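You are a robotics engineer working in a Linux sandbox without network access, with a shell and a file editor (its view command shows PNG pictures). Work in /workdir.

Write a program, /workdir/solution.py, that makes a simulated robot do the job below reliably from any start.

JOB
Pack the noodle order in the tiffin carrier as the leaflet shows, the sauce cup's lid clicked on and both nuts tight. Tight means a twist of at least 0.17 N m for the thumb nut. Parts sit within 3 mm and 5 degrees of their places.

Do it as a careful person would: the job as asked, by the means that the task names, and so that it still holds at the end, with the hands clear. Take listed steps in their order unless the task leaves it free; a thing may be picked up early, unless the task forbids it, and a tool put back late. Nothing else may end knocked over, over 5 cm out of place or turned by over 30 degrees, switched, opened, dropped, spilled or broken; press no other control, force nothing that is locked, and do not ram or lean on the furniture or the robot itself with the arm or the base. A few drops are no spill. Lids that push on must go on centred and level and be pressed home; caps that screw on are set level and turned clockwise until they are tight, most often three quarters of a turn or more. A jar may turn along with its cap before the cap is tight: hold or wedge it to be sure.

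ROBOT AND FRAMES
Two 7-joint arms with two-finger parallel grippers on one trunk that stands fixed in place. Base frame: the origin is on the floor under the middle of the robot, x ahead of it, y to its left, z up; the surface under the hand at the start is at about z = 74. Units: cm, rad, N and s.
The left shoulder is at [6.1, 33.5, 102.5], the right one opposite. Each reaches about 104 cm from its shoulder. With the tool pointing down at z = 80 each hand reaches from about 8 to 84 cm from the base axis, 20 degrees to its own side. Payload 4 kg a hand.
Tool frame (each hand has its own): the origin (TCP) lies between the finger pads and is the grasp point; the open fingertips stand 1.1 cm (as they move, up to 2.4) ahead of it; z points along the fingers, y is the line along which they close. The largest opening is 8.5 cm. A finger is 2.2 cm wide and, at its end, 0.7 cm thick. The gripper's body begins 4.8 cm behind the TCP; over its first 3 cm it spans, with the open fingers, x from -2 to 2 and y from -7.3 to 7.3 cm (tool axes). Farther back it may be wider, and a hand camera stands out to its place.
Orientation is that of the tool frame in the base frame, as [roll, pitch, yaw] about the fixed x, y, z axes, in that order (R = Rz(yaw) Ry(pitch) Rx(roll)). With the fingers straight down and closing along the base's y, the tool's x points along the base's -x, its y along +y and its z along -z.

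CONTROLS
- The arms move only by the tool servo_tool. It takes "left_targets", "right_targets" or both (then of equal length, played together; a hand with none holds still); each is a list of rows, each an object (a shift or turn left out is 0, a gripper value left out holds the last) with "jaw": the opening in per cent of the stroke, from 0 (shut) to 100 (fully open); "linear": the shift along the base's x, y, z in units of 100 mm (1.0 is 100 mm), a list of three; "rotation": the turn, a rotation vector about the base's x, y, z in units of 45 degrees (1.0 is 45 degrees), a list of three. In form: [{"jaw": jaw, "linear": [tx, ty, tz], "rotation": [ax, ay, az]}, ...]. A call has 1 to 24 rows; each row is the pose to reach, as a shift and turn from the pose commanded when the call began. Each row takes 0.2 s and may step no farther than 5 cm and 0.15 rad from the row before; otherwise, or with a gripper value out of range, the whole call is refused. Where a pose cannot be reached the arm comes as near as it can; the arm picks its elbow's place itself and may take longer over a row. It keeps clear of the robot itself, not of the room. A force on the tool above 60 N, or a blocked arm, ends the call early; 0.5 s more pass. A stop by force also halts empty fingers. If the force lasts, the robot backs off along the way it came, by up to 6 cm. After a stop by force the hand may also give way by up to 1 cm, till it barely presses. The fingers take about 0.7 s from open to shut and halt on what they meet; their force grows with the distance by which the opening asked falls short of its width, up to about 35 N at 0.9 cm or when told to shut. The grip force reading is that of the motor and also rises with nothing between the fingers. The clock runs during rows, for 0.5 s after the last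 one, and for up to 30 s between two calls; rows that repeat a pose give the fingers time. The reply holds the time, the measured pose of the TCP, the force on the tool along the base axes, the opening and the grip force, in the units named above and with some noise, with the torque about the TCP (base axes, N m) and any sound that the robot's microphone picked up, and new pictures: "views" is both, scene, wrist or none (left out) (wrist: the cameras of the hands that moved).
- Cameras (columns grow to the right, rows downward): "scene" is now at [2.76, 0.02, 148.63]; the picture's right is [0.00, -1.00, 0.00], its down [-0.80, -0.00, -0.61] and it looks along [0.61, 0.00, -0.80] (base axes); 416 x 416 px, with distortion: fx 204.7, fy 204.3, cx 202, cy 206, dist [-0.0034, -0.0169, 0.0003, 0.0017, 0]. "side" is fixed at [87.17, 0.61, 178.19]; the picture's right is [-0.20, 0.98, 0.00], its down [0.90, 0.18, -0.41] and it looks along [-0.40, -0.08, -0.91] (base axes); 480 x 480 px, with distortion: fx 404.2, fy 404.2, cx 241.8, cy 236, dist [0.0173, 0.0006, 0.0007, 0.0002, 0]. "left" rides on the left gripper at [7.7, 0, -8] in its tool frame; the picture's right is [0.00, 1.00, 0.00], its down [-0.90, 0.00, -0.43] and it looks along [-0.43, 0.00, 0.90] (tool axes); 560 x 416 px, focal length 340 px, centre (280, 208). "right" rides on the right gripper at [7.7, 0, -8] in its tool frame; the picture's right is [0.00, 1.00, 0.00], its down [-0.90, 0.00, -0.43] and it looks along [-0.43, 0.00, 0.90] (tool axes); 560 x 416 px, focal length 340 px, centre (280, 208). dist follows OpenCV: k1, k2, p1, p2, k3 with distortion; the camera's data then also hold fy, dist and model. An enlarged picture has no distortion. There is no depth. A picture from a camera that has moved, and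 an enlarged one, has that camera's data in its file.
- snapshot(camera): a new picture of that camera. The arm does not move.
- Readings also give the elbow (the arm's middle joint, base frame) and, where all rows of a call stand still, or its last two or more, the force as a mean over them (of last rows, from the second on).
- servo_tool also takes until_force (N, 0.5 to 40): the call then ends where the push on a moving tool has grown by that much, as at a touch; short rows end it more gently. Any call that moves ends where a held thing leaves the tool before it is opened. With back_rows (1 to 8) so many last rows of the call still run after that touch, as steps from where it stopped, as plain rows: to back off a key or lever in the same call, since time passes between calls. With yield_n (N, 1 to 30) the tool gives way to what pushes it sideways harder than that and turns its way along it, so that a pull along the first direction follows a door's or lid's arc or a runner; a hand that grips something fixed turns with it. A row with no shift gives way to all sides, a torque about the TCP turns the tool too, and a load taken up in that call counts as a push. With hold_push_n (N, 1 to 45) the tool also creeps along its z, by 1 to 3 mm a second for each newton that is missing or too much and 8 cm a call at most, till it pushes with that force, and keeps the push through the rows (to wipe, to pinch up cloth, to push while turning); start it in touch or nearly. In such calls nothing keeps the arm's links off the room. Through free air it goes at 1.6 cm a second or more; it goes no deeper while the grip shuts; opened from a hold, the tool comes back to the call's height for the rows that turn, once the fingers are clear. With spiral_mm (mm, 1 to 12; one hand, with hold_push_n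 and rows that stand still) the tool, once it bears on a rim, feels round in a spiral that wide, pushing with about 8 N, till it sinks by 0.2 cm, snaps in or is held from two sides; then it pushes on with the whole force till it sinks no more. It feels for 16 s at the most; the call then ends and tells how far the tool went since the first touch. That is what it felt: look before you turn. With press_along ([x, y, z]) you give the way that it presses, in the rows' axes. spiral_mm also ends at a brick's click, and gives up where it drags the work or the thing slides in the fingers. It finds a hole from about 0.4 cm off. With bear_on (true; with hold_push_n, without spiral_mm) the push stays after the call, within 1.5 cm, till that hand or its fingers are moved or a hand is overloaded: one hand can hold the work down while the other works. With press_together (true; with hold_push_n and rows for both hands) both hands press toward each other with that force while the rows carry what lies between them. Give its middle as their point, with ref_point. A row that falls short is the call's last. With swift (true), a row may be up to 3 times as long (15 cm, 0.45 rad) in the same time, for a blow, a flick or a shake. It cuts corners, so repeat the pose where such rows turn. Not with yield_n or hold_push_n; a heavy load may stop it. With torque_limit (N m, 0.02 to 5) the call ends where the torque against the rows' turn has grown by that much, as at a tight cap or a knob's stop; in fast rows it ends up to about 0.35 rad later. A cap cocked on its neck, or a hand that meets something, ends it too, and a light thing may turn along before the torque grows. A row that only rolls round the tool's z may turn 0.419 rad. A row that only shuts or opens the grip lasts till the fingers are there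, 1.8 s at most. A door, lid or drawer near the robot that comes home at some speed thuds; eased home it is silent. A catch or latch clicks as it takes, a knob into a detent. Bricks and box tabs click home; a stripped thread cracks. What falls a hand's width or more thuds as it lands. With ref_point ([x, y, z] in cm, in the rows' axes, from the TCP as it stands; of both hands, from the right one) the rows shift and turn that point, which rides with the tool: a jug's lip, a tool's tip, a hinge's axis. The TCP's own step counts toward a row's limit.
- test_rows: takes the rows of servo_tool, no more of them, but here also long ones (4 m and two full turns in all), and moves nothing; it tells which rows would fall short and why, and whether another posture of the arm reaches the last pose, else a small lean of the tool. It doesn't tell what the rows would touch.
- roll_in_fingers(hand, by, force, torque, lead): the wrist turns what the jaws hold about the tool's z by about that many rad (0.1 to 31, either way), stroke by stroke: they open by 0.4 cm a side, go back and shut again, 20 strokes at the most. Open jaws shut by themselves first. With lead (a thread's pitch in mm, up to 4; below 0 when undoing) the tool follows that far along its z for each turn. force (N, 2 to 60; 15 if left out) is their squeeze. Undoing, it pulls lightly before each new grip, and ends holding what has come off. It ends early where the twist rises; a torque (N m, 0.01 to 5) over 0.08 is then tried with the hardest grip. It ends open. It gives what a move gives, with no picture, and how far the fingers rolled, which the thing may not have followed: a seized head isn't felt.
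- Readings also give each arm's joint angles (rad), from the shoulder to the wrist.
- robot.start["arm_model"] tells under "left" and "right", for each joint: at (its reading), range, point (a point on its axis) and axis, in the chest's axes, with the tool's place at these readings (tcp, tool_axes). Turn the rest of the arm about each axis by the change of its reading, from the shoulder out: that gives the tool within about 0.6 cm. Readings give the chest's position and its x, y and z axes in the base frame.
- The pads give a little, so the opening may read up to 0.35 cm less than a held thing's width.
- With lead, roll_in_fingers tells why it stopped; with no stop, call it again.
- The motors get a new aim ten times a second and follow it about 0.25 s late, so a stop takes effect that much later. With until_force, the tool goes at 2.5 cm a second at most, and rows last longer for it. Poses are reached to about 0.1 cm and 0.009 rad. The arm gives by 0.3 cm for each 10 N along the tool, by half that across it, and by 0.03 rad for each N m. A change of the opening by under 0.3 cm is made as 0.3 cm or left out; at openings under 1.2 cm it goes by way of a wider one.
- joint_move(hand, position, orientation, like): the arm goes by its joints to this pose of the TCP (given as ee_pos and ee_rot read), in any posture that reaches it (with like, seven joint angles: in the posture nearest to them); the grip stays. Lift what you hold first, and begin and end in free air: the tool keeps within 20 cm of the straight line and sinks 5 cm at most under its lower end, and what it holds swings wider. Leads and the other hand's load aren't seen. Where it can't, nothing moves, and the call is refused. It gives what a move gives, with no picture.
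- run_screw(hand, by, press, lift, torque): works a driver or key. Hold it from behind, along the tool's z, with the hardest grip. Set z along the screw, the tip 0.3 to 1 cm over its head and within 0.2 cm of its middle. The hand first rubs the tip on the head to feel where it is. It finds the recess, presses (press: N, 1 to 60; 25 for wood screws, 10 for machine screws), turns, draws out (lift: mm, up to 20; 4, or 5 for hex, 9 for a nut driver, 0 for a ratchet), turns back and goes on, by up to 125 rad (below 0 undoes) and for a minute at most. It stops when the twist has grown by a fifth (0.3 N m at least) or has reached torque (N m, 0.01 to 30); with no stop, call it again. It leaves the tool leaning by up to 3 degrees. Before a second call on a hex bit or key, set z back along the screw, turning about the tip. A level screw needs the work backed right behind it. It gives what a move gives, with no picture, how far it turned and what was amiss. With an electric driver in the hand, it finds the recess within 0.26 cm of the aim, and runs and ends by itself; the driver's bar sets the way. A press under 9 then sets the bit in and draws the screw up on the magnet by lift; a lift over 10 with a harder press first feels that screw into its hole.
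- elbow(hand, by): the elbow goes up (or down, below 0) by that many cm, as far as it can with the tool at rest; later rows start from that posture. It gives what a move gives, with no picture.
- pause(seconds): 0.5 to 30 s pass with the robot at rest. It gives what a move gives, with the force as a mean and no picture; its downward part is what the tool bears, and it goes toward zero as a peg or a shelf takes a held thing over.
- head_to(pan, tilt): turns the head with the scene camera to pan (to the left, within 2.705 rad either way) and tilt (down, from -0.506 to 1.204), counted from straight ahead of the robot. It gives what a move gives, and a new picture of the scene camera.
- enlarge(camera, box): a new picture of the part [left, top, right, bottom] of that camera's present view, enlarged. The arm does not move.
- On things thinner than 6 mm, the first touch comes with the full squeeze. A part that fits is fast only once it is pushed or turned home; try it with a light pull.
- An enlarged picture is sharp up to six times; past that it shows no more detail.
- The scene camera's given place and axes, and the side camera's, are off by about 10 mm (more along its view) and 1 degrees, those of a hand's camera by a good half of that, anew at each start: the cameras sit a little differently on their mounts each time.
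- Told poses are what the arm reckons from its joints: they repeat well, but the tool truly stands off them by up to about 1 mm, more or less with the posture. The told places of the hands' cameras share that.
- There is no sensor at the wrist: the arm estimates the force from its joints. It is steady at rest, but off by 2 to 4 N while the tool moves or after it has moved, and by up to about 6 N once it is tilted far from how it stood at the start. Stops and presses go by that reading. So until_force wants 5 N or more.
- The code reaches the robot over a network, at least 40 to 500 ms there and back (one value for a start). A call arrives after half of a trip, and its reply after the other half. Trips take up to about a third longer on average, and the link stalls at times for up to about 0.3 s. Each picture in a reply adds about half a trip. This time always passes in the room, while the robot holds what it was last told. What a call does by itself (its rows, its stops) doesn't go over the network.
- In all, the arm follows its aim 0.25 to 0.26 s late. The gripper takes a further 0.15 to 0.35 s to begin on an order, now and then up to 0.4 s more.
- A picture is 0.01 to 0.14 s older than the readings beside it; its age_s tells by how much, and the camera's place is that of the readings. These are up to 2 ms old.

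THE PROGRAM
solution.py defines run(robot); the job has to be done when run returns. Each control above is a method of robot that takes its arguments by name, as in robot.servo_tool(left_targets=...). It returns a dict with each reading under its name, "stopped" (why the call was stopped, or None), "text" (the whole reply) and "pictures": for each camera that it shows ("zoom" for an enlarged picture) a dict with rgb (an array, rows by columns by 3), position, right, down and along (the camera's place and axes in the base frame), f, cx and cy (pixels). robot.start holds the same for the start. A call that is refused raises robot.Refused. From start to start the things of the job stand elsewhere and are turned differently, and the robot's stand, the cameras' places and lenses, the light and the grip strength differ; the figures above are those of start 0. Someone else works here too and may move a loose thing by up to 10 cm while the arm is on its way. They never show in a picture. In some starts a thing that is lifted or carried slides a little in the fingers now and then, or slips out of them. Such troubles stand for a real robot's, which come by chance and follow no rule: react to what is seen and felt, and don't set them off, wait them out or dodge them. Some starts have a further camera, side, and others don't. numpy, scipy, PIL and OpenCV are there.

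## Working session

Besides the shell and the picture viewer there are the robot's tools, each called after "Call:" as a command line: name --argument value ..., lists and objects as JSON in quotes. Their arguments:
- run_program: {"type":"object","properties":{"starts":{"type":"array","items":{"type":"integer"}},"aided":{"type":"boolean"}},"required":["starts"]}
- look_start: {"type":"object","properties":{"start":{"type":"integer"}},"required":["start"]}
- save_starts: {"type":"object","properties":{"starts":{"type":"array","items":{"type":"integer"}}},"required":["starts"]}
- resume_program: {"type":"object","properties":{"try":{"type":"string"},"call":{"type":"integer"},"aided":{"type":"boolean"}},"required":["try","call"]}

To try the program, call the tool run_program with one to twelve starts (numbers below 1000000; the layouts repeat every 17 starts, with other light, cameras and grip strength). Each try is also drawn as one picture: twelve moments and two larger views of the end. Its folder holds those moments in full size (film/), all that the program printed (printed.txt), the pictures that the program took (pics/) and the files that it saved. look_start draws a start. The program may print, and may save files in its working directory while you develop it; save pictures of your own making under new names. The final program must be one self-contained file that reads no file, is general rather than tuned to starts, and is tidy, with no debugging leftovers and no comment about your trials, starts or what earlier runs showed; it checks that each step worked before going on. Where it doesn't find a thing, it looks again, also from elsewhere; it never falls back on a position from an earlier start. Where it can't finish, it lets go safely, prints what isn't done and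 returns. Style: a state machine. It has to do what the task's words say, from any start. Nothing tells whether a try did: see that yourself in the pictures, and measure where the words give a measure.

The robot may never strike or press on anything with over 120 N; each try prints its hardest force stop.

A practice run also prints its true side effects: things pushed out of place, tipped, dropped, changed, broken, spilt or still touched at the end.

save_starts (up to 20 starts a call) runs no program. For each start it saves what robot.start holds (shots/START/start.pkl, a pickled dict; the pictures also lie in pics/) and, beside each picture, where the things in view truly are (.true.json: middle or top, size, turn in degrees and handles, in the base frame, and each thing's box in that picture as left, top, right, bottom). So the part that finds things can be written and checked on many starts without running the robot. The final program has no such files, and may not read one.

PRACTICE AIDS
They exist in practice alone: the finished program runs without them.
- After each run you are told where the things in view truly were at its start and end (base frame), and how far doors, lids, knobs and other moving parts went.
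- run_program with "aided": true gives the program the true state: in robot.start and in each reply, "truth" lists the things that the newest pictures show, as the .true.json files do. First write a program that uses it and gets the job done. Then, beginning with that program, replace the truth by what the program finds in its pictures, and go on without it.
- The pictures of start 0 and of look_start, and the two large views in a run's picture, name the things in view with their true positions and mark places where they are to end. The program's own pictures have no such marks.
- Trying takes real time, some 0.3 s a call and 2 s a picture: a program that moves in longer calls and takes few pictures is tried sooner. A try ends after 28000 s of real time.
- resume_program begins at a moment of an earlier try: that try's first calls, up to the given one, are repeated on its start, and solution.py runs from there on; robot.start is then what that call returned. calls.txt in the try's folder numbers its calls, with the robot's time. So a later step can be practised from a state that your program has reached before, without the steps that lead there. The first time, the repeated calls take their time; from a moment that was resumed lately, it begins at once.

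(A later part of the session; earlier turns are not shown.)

```bash
cd /workdir; wc -l dev/src/*.py; cat dev/src/20_arm.py
```

```text
    30 dev/src/05_debug.py
   120 dev/src/10_math.py
    77 dev/src/15_hull.py
   228 dev/src/20_arm.py
    69 dev/src/25_outline.py
   212 dev/src/30_view.py
    64 dev/src/35_mount.py
   194 dev/src/40_parts.py
    76 dev/src/50_find.py
   103 dev/src/55_scene.py
   261 dev/src/60_plan.py
   684 dev/src/70_job.py
  2118 total

# ---------------------------------------------------------------- the arms

WRIST = 30.95            # from the wrist's centre to the TCP
UPPER_ARM, FOREARM, REACH = 42.08, 31.43, 72.9
POSTURE = [-0.25, 0.1, 0.0, 1.7, 0.0, 1.35]       # joint angles at rest, with the elbow up
FAR_SIDE = -20           # how far a hand goes over to the other arm's side
CAMERA = Pose([7.69, 0, -8.0], np.array([[0, -0.9027, -0.4302], [1, 0, 0], [0, -0.4302, 0.9027]]))
PICTURE = (560, 416)
FOCAL = 340.1
FIELD = vec(*PICTURE) / 2 / FOCAL


class Arm:
    """One arm with its gripper and hand camera."""

    def __init__(self, robot, side):
        self.robot, self.side = robot, side
        self.sign = 1 if side == 'left' else -1
        self.shoulder = vec(6.0, self.sign * 33.5, 102.5)
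        self.mount, self.pad_jobs, self.calibrated = CAMERA, None, False
        self.sounds = []
        self.read(robot.start)

    def read(self, reply):
        def get(name):
            return reply[self.side + '_' + name]
        self.pose = Pose(get('ee_pos'), Rotation.from_euler('xyz', get('ee_rot')).as_matrix())
        self.force = vec(*reply.get(self.side + '_mean force', get('wrist_force')))  #D
        self.torque = vec(*get('torque'))  #D
        self.opening, self.grip_force = get('opening'), get('gripper_force')
        self.joints = get('joint angles')
        self.elbow = vec(*get('elbow'))
        self.sounds += re.findall(r'heard: (.*)', reply['text'])

    def call(self, control, **arguments):
        try:
            reply = getattr(self.robot, control)(**arguments)
        except self.robot.Refused as refusal:
            dbg('REFUSED', control, refusal)  #D
            raise Setback('%s was refused: %s' % (control, refusal))
        _x = _note(control, reply)  #D
        self.read(reply)
        _y, _l = yaw_and_lean(self.pose)  #D
        dbg(self.side[0], control[:5], self.pose.p, 'yaw %.1f' % math.degrees(_y), 'lean', np.degrees(_l[:2]), 'F', self.force, 'Tz %.2f' % self.torque[2], 'op', self.opening, reply[self.side + '_gripper_force'], 'q467 %.2f %.2f %.2f q123 %.1f %.1f %.1f sw %.0f' % (self.joints[3], self.joints[5], self.joints[6], *self.joints[:3], math.degrees(self.swivel())), _x.replace('the force on the tool changed by as much as was asked; the commanded pose now lies on the row\'s line, as far along as the tool got', 'TOUCH'))  #D
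        return reply

    # ---- what the arm can reach

    def wrist_of(self, pose):
        return pose.p - WRIST * pose.R[:, 2] - self.shoulder

    def wound_yaw(self, pose):
        """The tool's yaw, counted in the one turn that the last joint covers."""
        azimuth = bearing(self.wrist_of(pose))
        return azimuth + (yaw_and_lean(pose)[0] - azimuth) % TURN

    def stretch(self, pose):
        """How much farther the arm could reach at this pose."""
        distance = norm(self.wrist_of(pose))
        return min(REACH - distance, distance - 30)

    def spare(self, point):
        """How much farther the arm could reach with its TCP at this point and the fingers down."""
        return min(REACH - math.dist(point + WRIST * UP, self.shoulder), self.sign * point[1] - FAR_SIDE)

    def margin(self, pose):
        """Room left at this pose before a joint's end, in cm of reach (10 degrees count as 2 cm)."""
        wrist, spare = self.wrist_of(pose), self.stretch(pose)
        if spare < 0:
            return spare
        distance = norm(wrist)
        bend = math.acos((distance ** 2 + FOREARM ** 2 - UPPER_ARM ** 2) / (2 * distance * FOREARM))
        elevation = math.asin(wrist[2] / distance) - bend
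        forearm = heading(bearing(wrist)) * math.cos(elevation) + UP * math.sin(elevation)
        pitch_room = 2.0 - math.acos(float(forearm @ pose.R[:, 2]))
        roll_room = math.pi - 0.25 - abs(self.wound_yaw(pose) - bearing(wrist) - math.pi)
        return min(spare, 11.5 * pitch_room, 11.5 * roll_room)

    def swivel(self):
        """How far the elbow has swung aside from straight up."""
        axis = unit(self.wrist_of(self.pose))
        elbow = self.elbow - self.shoulder
        top = unit(UP - axis * axis[2])
        return math.atan2(elbow @ np.cross(axis, top), elbow @ top)

    def raise_elbow(self):
        axis = unit(self.wrist_of(self.pose))
        elbow = self.elbow - self.shoulder
        radius = norm(elbow - axis * (elbow @ axis))
        sunk = radius * (1 - math.cos(self.swivel()))
        if sunk > 1.5:
            self.call('elbow', hand=self.side, by=sunk)

    def untangle(self):
        """Where the upper arm has got into a twist, brings it back to the usual posture."""
        if max(abs(self.joints[0]), abs(self.joints[2])) > 1.7:
            self.call('joint_move', hand=self.side, position=list(self.pose.p), like=POSTURE + [self.joints[6]],
                      orientation=list(Rotation.from_matrix(self.pose.R).as_euler('xyz')))

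    # ---- moves

    def yaw_now(self):
        guess = bearing(self.wrist_of(self.pose)) + math.pi - self.sign * self.joints[6]
        return guess + wrap(yaw_and_lean(self.pose)[0] - guess)

    def row(self, pose, opening=None):
        row = {'linear': list((pose.p - self.pose.p) / 10),
               'rotation': list(rotvec_of(pose.R @ self.pose.R.T) / (math.pi / 4))}
        return row if opening is None else dict(row, jaw=min(100.0, max(0.0, 100 * opening / STROKE)))

    def servo(self, rows, **options):
        """One call of these rows. Gives why it was stopped, if it was."""
        return self.call('servo_tool', **{self.side + '_targets': rows}, **options)['stopped'] or ''

    def play(self, poses, jaw=None, **options):
        stopped = self.servo([self.row(poses[0], jaw)] + [self.row(pose) for pose in poses[1:]], **options)
        if 'left the tool' in stopped:
            raise Setback('a part slipped out of the %s hand' % self.side)
        return stopped

    def path(self, goals, step=4.0, turn=0.135, unwind=None):
        """Rows along straight lines through the goals; on the way to unwind, the last joint gets back in its range."""
        rows, p = [], self.pose.p
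        yaw, lean = self.yaw_now(), yaw_and_lean(self.pose)[1]
        for goal in goals:
            goal_yaw, goal_lean = yaw_and_lean(goal)
            goal_yaw = self.wound_yaw(goal) if goal is unwind else yaw + wrap(goal_yaw - yaw)
            angle = math.hypot(goal_yaw - yaw, norm(goal_lean - lean)) * 1.04
            count = math.ceil(max(norm(goal.p - p) / step, angle / turn))
            for share in np.arange(1, count + 1) / max(count, 1):
                rows.append(tool_pose(p + share * (goal.p - p), yaw + share * (goal_yaw - yaw),
                                      lean + share * (goal_lean - lean)))
            p, yaw, lean = goal.p, goal_yaw, goal_lean
        return rows + [goals[-1]]

    def follow(self, rows, jaw=None):
        """Goes through free air; a stop or a shortfall is a setback."""
        while rows:
            size = math.ceil(len(rows) / math.ceil(len(rows) / 24))
            batch, rows = rows[:size], rows[size:]
            stopped, jaw = self.play(batch, jaw), None
            if not stopped and not self.stands_at(batch[-1]):
                stopped = self.play(self.path(batch[-1:])[:24])
            if stopped:
                raise Bump('the %s arm was stopped: %s' % (self.side, stopped))
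            if not self.stands_at(batch[-1]):
                raise Setback('the %s arm fell short' % self.side)

    def move(self, *goals, step=2.0):
        self.follow(self.path(goals, step))

    def stands_at(self, goal):
        return norm(self.pose.p - goal.p) < 0.6 and norm(rotvec_of(self.pose.R @ goal.R.T)) < 0.04

    def lower(self, point, force=6, axis=UP, step=1.0):
        """Brings the TCP down the axis to the point, without turning, or to what it meets. Gives the way left."""
        left = float((self.pose.p - point) @ axis)
        for _ in range(4):
            heights = np.linspace(left, 0, min(22, math.ceil(abs(left) / step)) + 1)[1:]
            stopped = self.play([Pose(point + h * axis, self.pose.R) for h in (*heights, 0)], until_force=force)
            before, left = left, float((self.pose.p - point) @ axis)
            if not stopped or before - left < 0.25 or left < 0.1:
                break
        return left

    def grip(self, *openings, at=None):
        """Brings the fingers to one opening after another, where they are or at a pose close by."""
        for _ in range(2):
            if not self.servo([self.row(at or self.pose, opening) for opening in openings + openings[-1:] * 3]):
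                break

    def twist(self, angle, torque):
        """Turns what it holds clockwise, by the angle at most. Tells whether that stands the torque again and again."""
        end, halts = self.yaw_now() - angle, 0
        while halts < 3 and self.yaw_now() > end + 0.15:
            before = self.yaw_now()
            turns = np.arange(0.06, before - end, 0.075)[:24]
            stopped = self.play([Pose(self.pose.p, rz(-turn) @ self.pose.R) for turn in turns], torque_limit=torque)
            if not stopped:
                break
            if 'torque grew' not in stopped:
                raise Bump('the %s arm was stopped: %s' % (self.side, stopped))
            halts = halts + 1 if before - self.yaw_now() < 0.05 else 0
        return halts == 3

    # ---- pictures

    def view_of(self, picture):
        view = View(picture, self.pose, self.mount)
        _keep(view, self.side, self.opening)  #D
        return view

    def snapshot(self):
        reply = self.robot.snapshot(camera=self.side)
        _note('snapshot', reply)  #D
        return self.view_of(reply['pictures'][self.side]).cover(finger_hull(self.opening), self.pose)

    def measure_pads(self):
        """Finds how the camera sits on the hand from pictures of the finger pads."""
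        _TAG[0] = 'pads'  #D
        self.grip(0)
        shut = self.enlarge(vec(280, 297), 180)
        self.grip(STROKE)
        opened = [self.enlarge(vec(column, 326), 220) for column in (130, 430)]
        self.mount, self.pad_jobs, share = mount_from_pads(shut, opened)
        dbg('   pads %.2f' % share)  #D
        _TAG[0] = 'survey'  #D

    def pixels(self, points):
        q = (self.pose @ self.mount).inv()(points)
        return vec(*PICTURE) / 2 + FOCAL * q[..., :2] / np.maximum(q[..., 2:], 0.1)

    def enlarge(self, centre, width):
        width = min(max(width, PICTURE[0] / 6), PICTURE[0])
        half = vec(*PICTURE) * width / PICTURE[0] / 2
        centre = np.clip(centre, half, vec(*PICTURE) - half)
        reply = self.robot.enlarge(camera=self.side, box=[int(round(v)) for v in (*(centre - half), *(centre + half))])
        _note('enlarge', reply)  #D
        return self.view_of(reply['pictures']['zoom'])

    def zoom(self, points, border=8):
        """An enlarged picture that just holds these points."""
        pixels = np.clip(self.pixels(points), 0, PICTURE)
        low, high = pixels.min(0) - border, pixels.max(0) + border
        view = self.enlarge((low + high) / 2, max((high - low) * vec(1, PICTURE[0] / PICTURE[1])))
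        return view.cover(finger_hull(self.opening), self.pose)
```

```bash
cd /workdir; sed -n 1,420p dev/src/70_job.py
```

```text
# ---------------------------------------------------------------- the job

class State(enum.Enum):
    START = 'start'
    SURVEY = 'survey'
    CHOOSE = 'choose'
    FIND = 'find'
    CALIBRATE = 'calibrate'
    PLAN = 'plan_step'
    SIGHT = 'sight'
    TAKE = 'take'
    SET_DOWN = 'set_down'
    THREAD = 'thread'
    SET_IN = 'set_in'
    SET_ON = 'set_on'
    PRESS = 'press'
    CHECK = 'check'
    CORRECT = 'correct'
    TIGHTEN = 'tighten'
    RECOVER = 'recover'
    FINISH = 'finish'
    END = 'end'


class Lost(Setback):
    """A part is not where it was last seen."""

    def __init__(self, part):
        super().__init__('the %s is not where it was' % part.name)
        self.part = part


class Step:
    """A part goes on in some way, centred on its base or on the rod of one side, to lie at the height of its seat."""

    def __init__(self, text, part, way, base, seat, side=0, drop=0.0):
        self.text, self.part, self.way, self.base = text, part, way, base
        self.seat, self.side, self.drop = TABLE + seat, side, drop
        self.done, self.rounds = False, 0
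        self.looks = 0           # how often the part may yet be looked for in its place
        self.failures = []       # the arms and poses with which this step has gone wrong
        self.flaw = None         # what is amiss with it and can't be helped


def leaflet_steps(scene):
    frame, (green, yellow, red) = scene.frame, scene.tins
    first, second, third = BASE_TOP + TIN_PITCH * np.arange(3)
    return [Step('stand the frame within reach', frame, State.SET_DOWN, frame, 0),
            Step('green tin on the rods', green, State.THREAD, frame, first),
            Step('skewer in the green tin', scene.skewer, State.SET_IN, green, first + TIN_FLOOR, drop=0.52),
            Step('yellow tin on the rods', yellow, State.THREAD, frame, second),
            Step('noodle nest in the yellow tin', scene.nest, State.SET_IN, yellow, second + TIN_FLOOR),
            Step('red tin on the rods', red, State.THREAD, frame, third),
            Step('sauce cup in the red tin', scene.cup, State.SET_IN, red, third + TIN_FLOOR),
            Step('cup lid on the cup', scene.cap, State.SET_IN, scene.cup, third + TIN_FLOOR + 2.2),
            Step('cup lid clicked on', scene.cap, State.PRESS, red, third + TIN_FLOOR + 2.1),
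            Step('tiffin lid on the red tin', scene.lid, State.SET_IN, red, LID_SEAT),
            Step('handle on the rods', scene.handle, State.THREAD, frame, HANDLE_SEAT),
            Step('nut on the left rod', scene.nuts[0], State.SET_ON, frame, NUT_START, 1),
            Step('nut on the right rod', scene.nuts[1], State.SET_ON, frame, NUT_START, -1),
            Step('left nut run down', scene.nuts[0], State.TIGHTEN, frame, NUT_SEAT + 0.15, 1),
            Step('right nut tight', scene.nuts[1], State.TIGHTEN, frame, NUT_SEAT, -1),
            Step('left nut tight', scene.nuts[0], State.TIGHTEN, frame, NUT_SEAT, 1)]


HIGH = TABLE + 32        # the height of the TCP at which the hands clear everything on the table
SURVEY = {'left': ((40, 38, -45), (63, 38, -35), (58, 14, -40), (38, 14, -55)),
          'right': ((40, -46, 45), (65, -46, 30), (62, -22, 45), (38, -22, 55))}
DITHER = [vec(0, 0, 0)] * 2 + [0.14 * heading(angle) for angle in np.radians((90, 270, 0, 180))]
TIGHT = 0.25             # the torque, in N m, that a nut has to stand
NUT_GRIP = NUT_SEAT + 0.4        # the height of the fingertips on a nut
SWING = 0.8              # how far the fingers turn to either side on a nut, clear of the handle's grip
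ROUNDS = 12              # how often a step is begun before it is given up


def over_nut(place, tips, yaw=0.0):
    """The pose of a hand upright over a nut, with its fingertips so high above the table."""
    return tool_pose(vec(*place[:2], TABLE + tips + tips_ahead(HOLDS[NUT].width)), yaw)


class Job:
    """The state machine. Each state is a method that gives the next state."""

    def __init__(self, robot):
        self.arms = [Arm(robot, 'left'), Arm(robot, 'right')]
        self.scene = Scene()
        self.steps = leaflet_steps(self.scene)
        self.step = self.plan = None
        self.held = None         # the pose of the planned part in the tool's axes, while it is in the hand
        self.lost = []           # the parts that have to be looked for
        self.misses = []
        self.survey_views = []

    def run(self):
        state, setbacks, bumps = State.START, 0, 0
        while state is not State.END:
            _TAG[0] = state.name + ' ' + (self.step.part.name if self.step else '')  #D
            dbg('==', _TAG[0])  #D
            try:
                state = getattr(self, state.value)()
                if state is State.CHOOSE:
                    setbacks = 0
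            except Setback as setback:
                print('%s: %s' % (state.name, setback))
                dbg('SETBACK', setback)  #D
                self.note(setback)
                setbacks, bumps = setbacks + 1, bumps + isinstance(setback, Bump)
                state = State.RECOVER if setbacks < 5 and bumps < 4 else State.FINISH

    def note(self, setback):
        """Keeps in mind what has to be done otherwise after this setback."""
        plan = self.plan
        if plan and plan.part is self.step.part:
            self.step.failures += [(plan.arm, pose @ plan.grip.pose) for pose in (plan.start, plan.target)]
        if isinstance(setback, Lost):
            self.lose(setback.part)
        if isinstance(setback, Bump):
            self.lose(*(part for part in self.scene.parts if not part.packed))

    def lose(self, *parts):
        self.lost += [part for part in parts if part not in self.lost]

    # ---- getting about

    def other(self, arm):
        return self.arms[1 - self.arms.index(arm)]

    def travel(self, arm, goal, jaw=None, floor=ENTRY):
        load = self.plan.part if self.held is not None and arm is self.plan.arm else None
        body = Body(max(arm.opening, jaw or 0), load and load.shape, self.held)
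        arm.follow(route(arm, goal, body, self.scene.points(load), floor), jaw)
        arm.raise_elbow()

    def park(self, arm, floor=ENTRY):
        spot = tool_pose((40, arm.sign * 42, HIGH), -arm.sign * rad(45))
        if norm(arm.pose.p - spot.p) > 3:
            kept = tool_pose(spot.p, yaw_and_lean(arm.pose)[0])
            handy = arm.margin(kept) > 3 and abs(arm.wound_yaw(kept) - arm.yaw_now()) < 1
            self.travel(arm, kept if handy else spot, floor=floor)
        arm.untangle()

    def go(self, arm, goal, jaw=None, floor=ENTRY):
        """Takes an arm to the goal, the other one out of its way."""
        self.park(self.other(arm))
        self.travel(arm, goal, jaw, floor)

    def clear_hands(self):
        """Opens both hands a little, and only then takes them away."""
        for arm in self.arms:
            if arm.opening < STROKE - 1 and arm.pose.p[2] < HIGH - 1:
                arm.grip(max(arm.opening + 0.9, HOLDS[self.step.part.shape].narrow if self.step else 0))
        for arm in self.arms:
            self.park(arm)

    def circle(self, arm, target, distances):
        """Takes the camera to one viewpoint after another, each on a new side of the target."""
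        sides = []

        def merit(option):
            pose, awkwardness = option
            return 3 * min([abs(wrap(pose.yaw - yaw)) for yaw in sides] + [1.2]) - awkwardness
        for distance in distances:
            options = viewpoints(arm, target, distance, self.scene.points())
            if options:
                self.go(arm, max(options, key=merit)[0], STROKE)
                sides.append(arm.pose.yaw)
                yield

    def place(self):
        """Where the present step's part belongs."""
        step, frame = self.step, self.scene.frame.pose
        middle = frame((self.scene.rod(step.side) * ROD_X, 0, 0)) if step.side else step.base.pose.p
        return upright(middle, frame.yaw).at_height(step.seat)

    def aim(self):
        """The planned pose of the part at its place, as that was last seen."""
        place, planned = self.place(), self.plan.target
        yaw = planned.yaw if self.plan.part.shape.round else planned.yaw + wrap(place.yaw - planned.yaw, math.pi)
        return upright(place.p, yaw)

    def load(self):
        return self.plan.arm.pose @ self.held

    # ---- looking

    def match(self, shape, pose, slack, *views, frame=None):
        """Finds a thing of this shape near the pose in close views, or gives None."""
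        jobs = [(shape.outline, view.blended(shape.blend) if shape.blend else view) for view in views]
        best, least = None, 0.45
        middle = NEST_TOP / 2 * UP
        if shape is NEST and slack[2]:       # it may lie aslant, but only its middle counts
            slack, frame = vec(*slack[:3], 0.15, 0.15, 0), Pose(pose(middle), (frame or pose).R)
        for leeway in (vec(*slack), 3 * vec(*slack)):
            blurs = np.geomspace(max(0.15, 0.4 * leeway[0]), 0.08, 5)
            found = search(jobs, pose, leeway, blurs, frame or pose)[0]
            found, share = fit(jobs, found, leeway, (0.15, 0.1, 0.06, 0.04), frame or found)
            dbg('   match %.2f' % share, found, 'moved', found.p - pose.p, np.degrees(rotvec_of(found.R @ pose.R.T)))  #D
            if share > least:
                best, least = found, share + 0.1
            if least > 0.85:
                break
        return pose.moved(best(middle) - pose(middle)) if best and shape is NEST else best

    def sight_carrier(self, arm):
        scene = self.scene
        pose = self.match(scene.carrier_shape(), scene.frame.pose, (0.4, 0.4, 0, 0, 0, 0.04), arm.snapshot())
        _truth(scene.frame, scene.frame.pose.up(9))  #D
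        if pose is None:
            raise Lost(scene.frame)
        scene.move_carrier(pose)

    def sight_tips(self, arm, sides):
        frame = self.scene.frame.pose
        free = min(1.5, ROD_TOP + TABLE - self.step.seat - 0.1 if self.step.side else 1.5)
        jobs = [(partial(tip_outline, side=s, length=free),
                 arm.zoom(frame([(s * ROD_X, 0, ROD_TOP), (s * ROD_X, 0, ROD_TOP - 2)]), 25)) for s in sides]
        pose, share = fit(jobs, frame, (0.2, 0.2, 0, 0, 0, 0.02 * (len(sides) - 1)), (0.2, 0.15, 0.1, 0.05, 0.03))
        dbg('   tips %.2f' % share, pose, 'moved', pose.p - frame.p, '%.2f' % math.degrees(wrap(pose.yaw - frame.yaw)))  #D
        if share < 0.4:
            raise Lost(self.scene.frame)
        self.scene.move_carrier(pose)

    def sight_nut(self, arm, tips, yaw):
        """Measures the nut before and after the open hand swings about it to this yaw."""
        nut = self.step.part
        first = arm.zoom(nut.points(), 30)
        arm.follow(arm.path([over_nut(nut.pose.p, tips, yaw)]), HOLDS[NUT].narrow)
        pose = self.match(NUT, nut.pose, (0.15, 0.15, 0.06, 0, 0, 0), first, arm.zoom(nut.points(), 30))
        _truth(nut)  #D
        if pose is None:
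            raise Lost(self.scene.frame)
        nut.pose = pose

    def look_down(self, aside=0.0):
        """Holds the open hand over the place as it will hold the part there."""
        arm = self.plan.arm
        pose = self.aim().at_height(ENTRY) @ self.plan.grip.pose
        self.go(arm, max((pose.moved(s * aside * pose.R[:, 1]) for s in SIDES), key=arm.margin), STROKE)

    def inspect_load(self):
        """Looks how the part lies in the hand."""
        plan, before = self.plan, self.load()
        arm, axis = plan.arm, before.R[:, 2]
        along = unit(np.cross(arm.pose.R[:, 1], axis))
        hinge = Pose(before((0, 0, plan.grip.pose.p[2] - 1.6)), np.c_[along, np.cross(axis, along), axis])
        view = arm.zoom(before(plan.part.shape.skin), 35)
        pose = self.match(plan.part.shape, before, plan.hold.play, view, frame=hinge)
        _truth(plan.part, before)  #D
        if pose is None:
            raise Setback('the %s does not lie in the hand as it should' % plan.part.name)
        ray, shift = unit(before.p - view.camera.p), pose.p - before.p
        if plan.part.shape is NEST or norm(np.cross(ray, shift)) < 0.1 and norm(shift) < 0.35:
            pose = pose.moved(-ray * (ray @ shift))          # one view tells little of the distance
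        self.held = arm.pose.inv() @ pose

    def watch_carrier(self):
        """Makes sure, with the part in hand, that the carrier is still where it was sighted."""
        scene, plan = self.scene, self.plan
        view = plan.arm.snapshot().cover(plan.part.shape.hull, self.load())
        jobs = [(scene.carrier_shape().outline, view)]
        if sum(len(trace.points) for trace in traces_of(jobs, scene.frame.pose, 0.1)) > 20:
            pose, share = fit(jobs, scene.frame.pose, (0.2, 0.2, 0, 0, 0, 0.01), (0.25, 0.15, 0.08, 0.05))
            dbg('   guard %.2f' % share, pose.p - scene.frame.pose.p, sum(len(trace.points) for trace in traces_of(jobs, pose, 0.1)))  #D
            if share < 0.25 or norm(pose.p - scene.frame.pose.p) > 0.45:
                raise Lost(scene.frame)

    # ---- handling

    def bring_over(self):
        """Carries the part over its place. Gives the pose in which it is to be let go."""
        plan, aim = self.plan, self.aim().up(self.step.drop)
        self.go(plan.arm, aim.at_height(ENTRY) @ self.held.inv())
        self.inspect_load()
        self.watch_carrier()
        if self.step.drop:
            aim = aim.up(max(0.0, (aim @ plan.grip.pose).p[2] - (aim @ self.held.inv()).p[2]))
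        tool = aim @ self.held.inv()
        askew = norm(rotvec_of(self.held.R @ plan.grip.pose.R))
        dbg('   aim', aim, 'askew %.3f gap %.2f' % (askew, Body(plan.hold.narrow).gap(tool, self.scene.points(plan.part))))  #D
        if askew > 0.25 or Body(plan.hold.narrow).gap(tool, self.scene.points(plan.part)) < 0:
            raise Setback('the %s has slid too far in the fingers' % plan.part.name)
        return aim

    def lower_load(self, aim, height, level=0.0, force=6):
        """Lowers the part to the height, its middle at this level over the aim's. Gives the height that it reaches."""
        arm = self.plan.arm
        arm.lower(arm.pose.p + aim.at_height(height)(level * UP) - self.load()(level * UP), force)
        dbg('   load at', self.load(), 'wanted %.2f' % height)  #D
        return self.load().p[2]

    def unpack(self, part):
        """Notes that all the steps of this part have to be done again."""
        part.packed = False
        for step in self.steps:
            step.done = step.done and step.part is not part

    def let_go(self, pose):
        """Opens the hand round a part that rests at this pose, and lifts it clear."""
        plan = self.plan
        plan.arm.grip(plan.hold.narrow)
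        plan.part.pose, self.held = pose, None
        plan.arm.move(plan.arm.pose.up(hover_height(plan.part.shape, plan.grip, plan.hold.narrow)))

    def leave_in_place(self):
        self.step.part.packed, self.step.looks = True, 2
        self.let_go(self.aim())
        return State.CHECK

    # ---- the states

    def start(self):
        for arm in self.arms:
            self.park(arm, HIGH - 2)
        return State.SURVEY

    def survey(self):
        """Looks over the whole table, and once more from other places if something is missing."""
        scene, views = self.scene, []
        loose = [part for part in scene.parts if not part.packed]
        for arm in self.arms:
            if arm.pad_jobs is None:
                arm.measure_pads()
        for shift, swing in ((vec(0, 0, 0), 0), (vec(-5, 5, 0), -25), (vec(-2, -5, 0), 25)):
            for arm in self.arms:
                for x, y, yaw in SURVEY[arm.side]:
                    self.go(arm, tool_pose(vec(x, y, HIGH) + shift, rad(yaw + swing)), STROKE)
                    views.append((arm, arm.snapshot()))
            for part in loose:
                if part is not scene.frame:
                    part.pose = None
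            missing = scene.recognise(loose, [view for _, view in views])
            if not missing:
                break
            scene.phantoms = []
        self.survey_views = [(arm, view) for arm, view in views if not arm.calibrated]
        self.lost = [scene.frame] if scene.frame in missing else []
        self.steps[0].done = scene.tins[0].packed
        if self.step and (self.lost or self.step.part in missing):
            self.step.rounds += 3
        return State.CHOOSE

    def choose(self):
        _dump(self)  #D
        self.step = step = next((step for step in self.steps if not step.done), None)
        if step is None or step.rounds >= ROUNDS:
            return State.FINISH
        step.rounds += 1
        if self.lost or step.part.pose is None or self.scene.frame.pose is None:
            return State.FIND
        if not all(arm.calibrated for arm in self.arms):
            return State.CALIBRATE
        if step.looks:
            return State.CHECK
        return step.way if step.way in (State.PRESS, State.TIGHTEN) else State.PLAN

    def find(self):
        """Looks for a lost part round its last place, else all over the table."""
        scene = self.scene
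        if not 0 < len(self.lost) < 3 or any(part.pose is None for part in self.lost):
            return State.SURVEY
        part = scene.frame if scene.frame in self.lost else self.lost[0]
        place = part.pose.at_height(TABLE + part.shape.height / 2).p
        for arm in sorted(self.arms, key=lambda arm: norm(place - arm.shoulder)):
            views = []
            for _ in self.circle(arm, place, (33, 33, 36)):
                views.append(arm.snapshot())
                if len(views) > 1 and not scene.recognise([part], views, place - 14, place + 14):
                    self.lost.remove(part)
                    self.steps[0].done = scene.tins[0].packed or self.steps[0].done and part is not scene.frame
                    return State.CHOOSE
            if views:
                break
        return State.SURVEY

    def calibrate(self):
        """Settles how each camera sits on its hand, from views of a tin."""
        scene = self.scene
        for arm in self.arms[::-1]:
            tins = [tin for tin in scene.tins if tin.pose is not None]
            if not tins:
                return State.FIND
            if arm.calibrated:
                continue
            tin = min(tins, key=lambda tin: norm(tin.pose.p - arm.shoulder))
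            jobs = [(tin_outline, arm.zoom(tin.points(), 20)) for _ in self.circle(arm, tin.pose(5 * UP), (22, 30) * 2)]
            pose = search(jobs, tin.pose, (0.6, 0.6, 0, 0, 0, 0.07), (0.4, 0.3, 0.2))[0]
            mount, pose = refined_mount(arm.mount, arm.pad_jobs, jobs, pose)
            shares = [support(traces_of([job], pose, 0.05)) for job in jobs]
            dbg('   mount', mount.p - CAMERA.p, 1000 * rotvec_of(mount.R @ CAMERA.R.T), 'change', mount.p - arm.mount.p, 1000 * rotvec_of(mount.R @ arm.mount.R.T), np.array(shares), pose)  #D
            _truth(tin)  #D
            if len(shares) < 2 or min(shares) < 0.45:
                raise Lost(tin)
            arm.mount, arm.calibrated, tin.pose = mount, True, pose
        for arm, view in self.survey_views:
            view.mount = arm.mount
        scene.refine([view for _, view in self.survey_views])
        self.survey_views = []
        return State.CHOOSE

    def plan_step(self):
        step, scene = self.step, self.scene
        if step.part is scene.frame:
            stations = Stations(self.arms, scene)
            step.done = stations.suits()
            if step.done:
                return State.CHOOSE
            self.plan = stations.plan(step.failures)
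        else:
            on_table = step.part.pose.p[2] < TABLE + 1.2
            planner = Planner(self.arms, scene, step.part, step.failures)
            self.plan = planner.pack(self.place().up(step.drop), on_table)
        if self.plan is None:
            print('no way is free to carry the %s' % step.part.name)
            step.rounds += 2
            return State.SURVEY
        dbg('   plan', self.plan.arm.side, 'packs' * self.plan.packs, self.plan.start, '->', self.plan.target, 'lean %.0f' % math.degrees(math.pi - self.plan.grip.pose.tilt), self.plan.opening)  #D
        step.part.pose = self.plan.start
        return State.SIGHT if self.plan.packs else State.TAKE
```

```bash
cd /workdir; sed -n 420,690p dev/src/70_job.py
```

```text
        return State.SIGHT if self.plan.packs else State.TAKE

    def sight(self):
        """Measures the place with the same camera, and from the same side, that will see the part go there."""
        step, arm, scene = self.step, self.plan.arm, self.scene
        self.look_down(5.0 if step.part is scene.handle else 0.0)
        self.sight_carrier(arm)
        if step.base is scene.frame:
            self.sight_tips(arm, [scene.rod(step.side)] if step.side else SIDES)
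        else:
            base = step.base
            pose = self.match(base.shape, base.pose, (0.3, 0.3, 0, 0, 0, 0.01), arm.zoom(base.points(), 20))
            _truth(base)  #D
            if pose is None:
                raise Lost(scene.frame)
            base.pose = pose
        return State.TAKE

    def take(self):
        plan = self.plan
        arm, part, hold = plan.arm, plan.part, plan.hold
        rise = hover_height(part.shape, plan.grip, plan.opening)

        def hover():
            return part.pose @ plan.grip.pose.up(rise)
        self.go(arm, hover(), plan.opening)
        view = arm.zoom(part.points(), 30)
        pose = self.match(part.shape, part.pose, part.shape.slack, view)
        _truth(part)  #D
        if pose is None:
            if any(miss.shape is part.shape and norm(miss.pose.p - part.pose.p) < 1.5 for miss in self.misses):
                self.scene.phantoms.append(Part('', part.shape, part.pose))
            self.misses.append(Part('', part.shape, part.pose))
            raise Lost(part)
        if part.shape.blend:             # a food lies no lower than the table and no higher than the board
            ray = pose.p - view.camera.p
            pose = pose.moved(ray * (np.clip(pose.p[2], TABLE, TABLE + BOARD_TOP) - pose.p[2]) / ray[2])
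        moved = np.linalg.norm(pose(part.shape.skin) - part.points(), axis=1).max()
        part.pose = plan.start = pose
        if moved > 1.2:
            return State.CHOOSE
        arm.move(hover())
        if arm.lower((pose @ plan.grip.pose).p, 8, pose.R[:, 2]) > 0.25:
            raise Lost(part)
        if not hold.close(arm):
            raise Lost(part)
        landing = (pose @ plan.grip.pose).inv()(arm.pose.p)
        self.held, part.packed = plan.grip.pose.inv().moved(-landing * vec(1, 0, 1)), False
        arm.move(arm.pose.up(2), step=1.0)
        if not hold.fits(arm):
            raise Setback('the %s has not come along' % part.name)
        return self.step.way if plan.packs else State.SET_DOWN

    def set_down(self):
        plan = self.plan
        floor = TABLE + 8 if plan.part is self.scene.frame else ENTRY
        self.go(plan.arm, plan.target.up(2) @ self.held.inv(), floor=floor)
        if self.lower_load(plan.target, plan.target.p[2] - 0.3) > plan.target.p[2] + 1.2:
            print('the %s has come down on something' % plan.part.name)
            self.lose(plan.part)
        self.let_go(plan.target)
        if plan.part is self.scene.frame:
            self.lose(plan.part)
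        return State.CHOOSE

    def thread(self):
        """Slips a part's two holes over the rods and lets it down to its seat."""
        plan, aim = self.plan, self.bring_over()
        level = EAR_TOP if plan.part.shape is TIN else BAR_TOP
        holes, flush = [(s * ROD_X, 0, level) for s in SIDES], TABLE + ROD_TOP - level

        def sink(pose, height):
            """Lowers the part. Gives how far it stays short of the height and how far it has slid in the fingers."""
            before = self.held(holes)
            self.lower_load(pose, height, level)
            self.inspect_load()
            dbg('   slid', np.linalg.norm(self.held(holes) - before, axis=1))  #D
            return (self.load()(holes)[:, 2].max() - level - height,
                    np.linalg.norm(self.held(holes) - before, axis=1).max())
        for shift in DITHER:
            poise = aim.moved(shift).at_height(flush + 1.3)
            plan.arm.move(poise @ self.held.inv())
            self.inspect_load()
            if norm(rotvec_of(self.load().R @ poise.R.T)) > 0.01:
                plan.arm.move(poise @ self.held.inv())
            if max(sink(poise, flush - 0.4)) < 0.3:
                break
        else:
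            raise Setback('the %s does not go onto the rods' % plan.part.name)
        above = min(flush - 0.4, aim.p[2] + 1.2)
        self.lower_load(aim.moved(shift / 2), above, level)
        for shift in DITHER:
            if sink(aim.moved(shift / 2), aim.p[2] - 0.15)[0] < 0.45:
                return self.leave_in_place()
            plan.arm.move(aim.at_height(above) @ self.held.inv(), step=0.4)
        raise Setback('the %s is stuck above its seat' % plan.part.name)

    def set_in(self):
        plan, aim = self.plan, self.bring_over()
        plan.arm.sounds.clear()
        plan.arm.move(*(aim.at_height(z) @ self.held.inv() for z in (ENTRY, aim.p[2] + 2.5)), step=3.0)
        if self.lower_load(aim, aim.p[2] - (0 if self.step.drop else 0.15)) > aim.p[2] + 0.45:
            raise Setback('the %s does not go down to its seat' % plan.part.name)
        return self.leave_in_place()

    def press(self):
        """Pushes the cup's lid home with shut fingertips, harder each time, until it clicks."""
        arm, cap = self.plan.arm, self.scene.cap
        touch = cap.pose @ Grip((0, 0, CAP_TOP), 0).pose
        self.go(arm, touch.at_height(ENTRY + 2.4), 0)
        arm.move(touch.up(0.6), step=3.0)
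        for force in (12, 16, 22, 28):
            arm.play([arm.pose.up(-depth) for depth in np.arange(1, 13) * 0.17], until_force=force)
            arm.move(touch.up(0.4))
            if any('snap' in sound or 'click' in sound for sound in arm.sounds):
                self.step.looks = 2
                return State.CHECK
        self.unpack(cap)
        raise Setback('the cup lid does not click')

    def set_on(self):
        """Sets a nut on its rod, down to where the thread begins."""
        aim, tip = self.bring_over(), TABLE + ROD_TOP
        for shift in DITHER[1:]:
            poise = aim.moved(shift).at_height(tip + 0.7)
            self.plan.arm.move(poise @ self.held.inv())
            if self.lower_load(poise, aim.p[2] - 0.05) < tip - 0.25:
                return self.leave_in_place()
        raise Setback('the nut does not go onto its rod')

    def check(self):
        """Looks whether the part lies in its place."""
        step, arm = self.step, self.plan.arm
        part, base, loose = step.part, step.base, step.way in (State.SET_IN, State.PRESS)
        self.look_down(0.0 if step.looks == 2 else 3.0)
        step.looks -= 1
        if not loose:
            slack = (0.15, 0.15, 0.2, 0.005, 0.02, 0.01)
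        else:
            slack = (0.6, 0.6, 0 if part.shape.blend else 0.05, 0, 0, 0 if part.shape.round else 0.1)
        points = self.aim()(part.shape.skin)
        view = arm.zoom(np.vstack([points, base.points()]) if base.shape is TIN else points, 25)
        pose = self.match(part.shape, self.aim(), slack, view)
        _truth(part, self.aim())  #D
        if pose is None:
            if not step.looks:
                self.unpack(part)
                self.lose(part)
            raise Lost(self.scene.frame)
        part.pose, part.packed, step.looks = pose, True, 0
        if base.shape is TIN:
            view.cover(part.shape.hull, pose)
            base.pose = fit([(tin_outline, view)], base.pose, (0.1, 0.1, 0, 0, 0, 0.005), (0.15, 0.08, 0.04))[0]
        error = self.aim().inv() @ pose
        dbg('   ERROR', part.name, error, 'base', base.pose)  #D
        _truth(base, base.pose.up(5))  #D
        if part.shape is not NUT and (abs(error.p[2]) > 0.45 or error.tilt > 0.05):
            self.unpack(part)
            raise Setback('the %s does not lie flat on its seat' % part.name)
        off = loose * max(norm(error.p[:2]) / 0.3, abs(error.yaw) / rad(5))
        step.flaw = 'it lies off its place' if off > 1 else None
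        if off > 0.55 and step.rounds < ROUNDS - 2:
            step.rounds += 2
            return State.CORRECT
        step.done = True
        return State.CHOOSE

    def correct(self):
        """Takes the part again where it lies in its tin, and shifts it to its place."""
        plan, step = self.plan, self.step
        arm, part, points, body = plan.arm, plan.part, self.scene.points(plan.part), Body(plan.hold.narrow)
        inwards = (self.aim().p - part.pose.p) * vec(1, 1, 0)
        options = []
        for spin in ALL_ROUND if part.shape.round else [0.0]:
            for inset in (0.0, 0.7):
                grip = upright((0, 0, step.drop), spin) @ plan.grip.pose
                along = grip.R[:, 0] * np.sign(inwards @ part.pose.R @ grip.R[:, 0])
                tool, goal = (pose @ grip.moved(inset * along) for pose in (part.pose, self.aim()))
                room = min(body.gap(tool, points), body.gap(goal, points))
                if room > -0.1 and min(arm.margin(tool), arm.margin(tool.at_height(arm.pose.p[2]))) > 0.5:
                    options.append((min(room, 0.3) - 0.1 * abs(wrap(spin)) - 0.2 * inset, tool, goal))
        if not options:
            step.done = True
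            return State.CHOOSE
        _, tool, goal = max(options, key=lambda option: option[0])
        self.go(arm, tool.at_height(arm.pose.p[2]), plan.hold.narrow)
        step.looks = 2
        arm.move(tool.up(3), step=3.0)
        if arm.lower(tool.p) < 0.25 and plan.hold.close(arm):
            arm.move(goal.up(0.3 * (not step.drop)), step=0.3)
            arm.lower(goal.p)
        return self.leave_in_place()

    def tighten(self):
        """Screws a nut down. The other hand's open fingers stand round the other nut, so that the carrier can't turn."""
        step, scene, nut = self.step, self.scene, self.step.part
        turner, holder = self.arms[::step.side]
        hold, rod, place = HOLDS[NUT], scene.rod(step.side), self.place().p
        across = max((scene.frame.pose.yaw + flip for flip in EITHER_WAY),
                     key=lambda yaw: min(turner.margin(over_nut(place, 19, yaw + s * SWING)) for s in SIDES))
        self.go(turner, over_nut(place, 20.7, across), STROKE)
        self.sight_carrier(turner)
        nut.pose = self.place().at_height(nut.pose.p[2])
        self.sight_nut(turner, 20.7, across - SWING)
        fork = scene.frame.pose @ Grip((-rod * ROD_X, 0, NUT_GRIP), hold.narrow, math.pi * (rod < 0), -0.5).pose
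        self.travel(holder, fork.up(3), hold.narrow)
        if holder.lower(fork.p) > 0.25 or turner.lower(over_nut(nut.pose.p, NUT_GRIP).p) > 0.25:
            raise Setback('the fingers do not get round the nuts')
        heights, last = [], step.seat == TABLE + NUT_SEAT
        while True:
            self.sight_nut(turner, NUT_GRIP, across + SWING)
            heights.append(nut.pose.p[2])
            stalled = len(heights) > 8 and heights[-9] - heights[-1] < 0.08
            if stalled or not last and heights[-1] < step.seat:
                break
            turner.grip(hold.width + 0.4, hold.width, 0, at=over_nut(nut.pose.p, NUT_GRIP, across + SWING))
            if not hold.fits(turner):
                raise Setback('the fingers have missed the nut')
            firm = turner.twist(2 * SWING, TIGHT)
            turner.grip(hold.narrow)
            if firm:
                break
        for arm in (turner, holder):
            arm.move(arm.pose.up(2.5))
        self.park(holder)
        _truth(nut)  #D
        _truth(scene.frame, scene.frame.pose.up(9))  #D
        if heights[-1] > step.seat + 0.35:
            raise Setback('the nut does not go down to its seat')
        step.done = True
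        return State.CHOOSE

    def recover(self):
        """Puts down what is in the hand, and clears the hands."""
        plan = self.plan
        for arm in self.arms:
            arm.call('pause', seconds=0.5)
        if self.held is not None:
            if plan.hold.fits(plan.arm):
                plan.target = plan.start
                return State.SET_DOWN
            plan.part.pose, self.held = upright(self.load().at_height(TABLE).p), None
            if plan.packs and norm((plan.part.pose.p - self.place().p)[:2]) < 4:
                self.step.looks = 1
            else:
                self.lose(plan.part)
        self.clear_hands()
        return State.CHOOSE

    def finish(self):
        try:
            if self.held is not None:
                self.plan.arm.lower(self.plan.arm.pose.p - (self.load().p[2] - TABLE) * UP)
                self.held = None
            self.clear_hands()
        except Setback as setback:
            print('The hands may not be clear: %s' % setback)
        undone = [step.text + (' (%s)' % step.flaw if step.flaw else '') for step in self.steps
                  if step.flaw or not step.done]
        print('Not done: ' + '; '.join(undone) if undone else 'The order is packed and both nuts are tight.')
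        return State.END


def run(robot):
    Job(robot).run()
```

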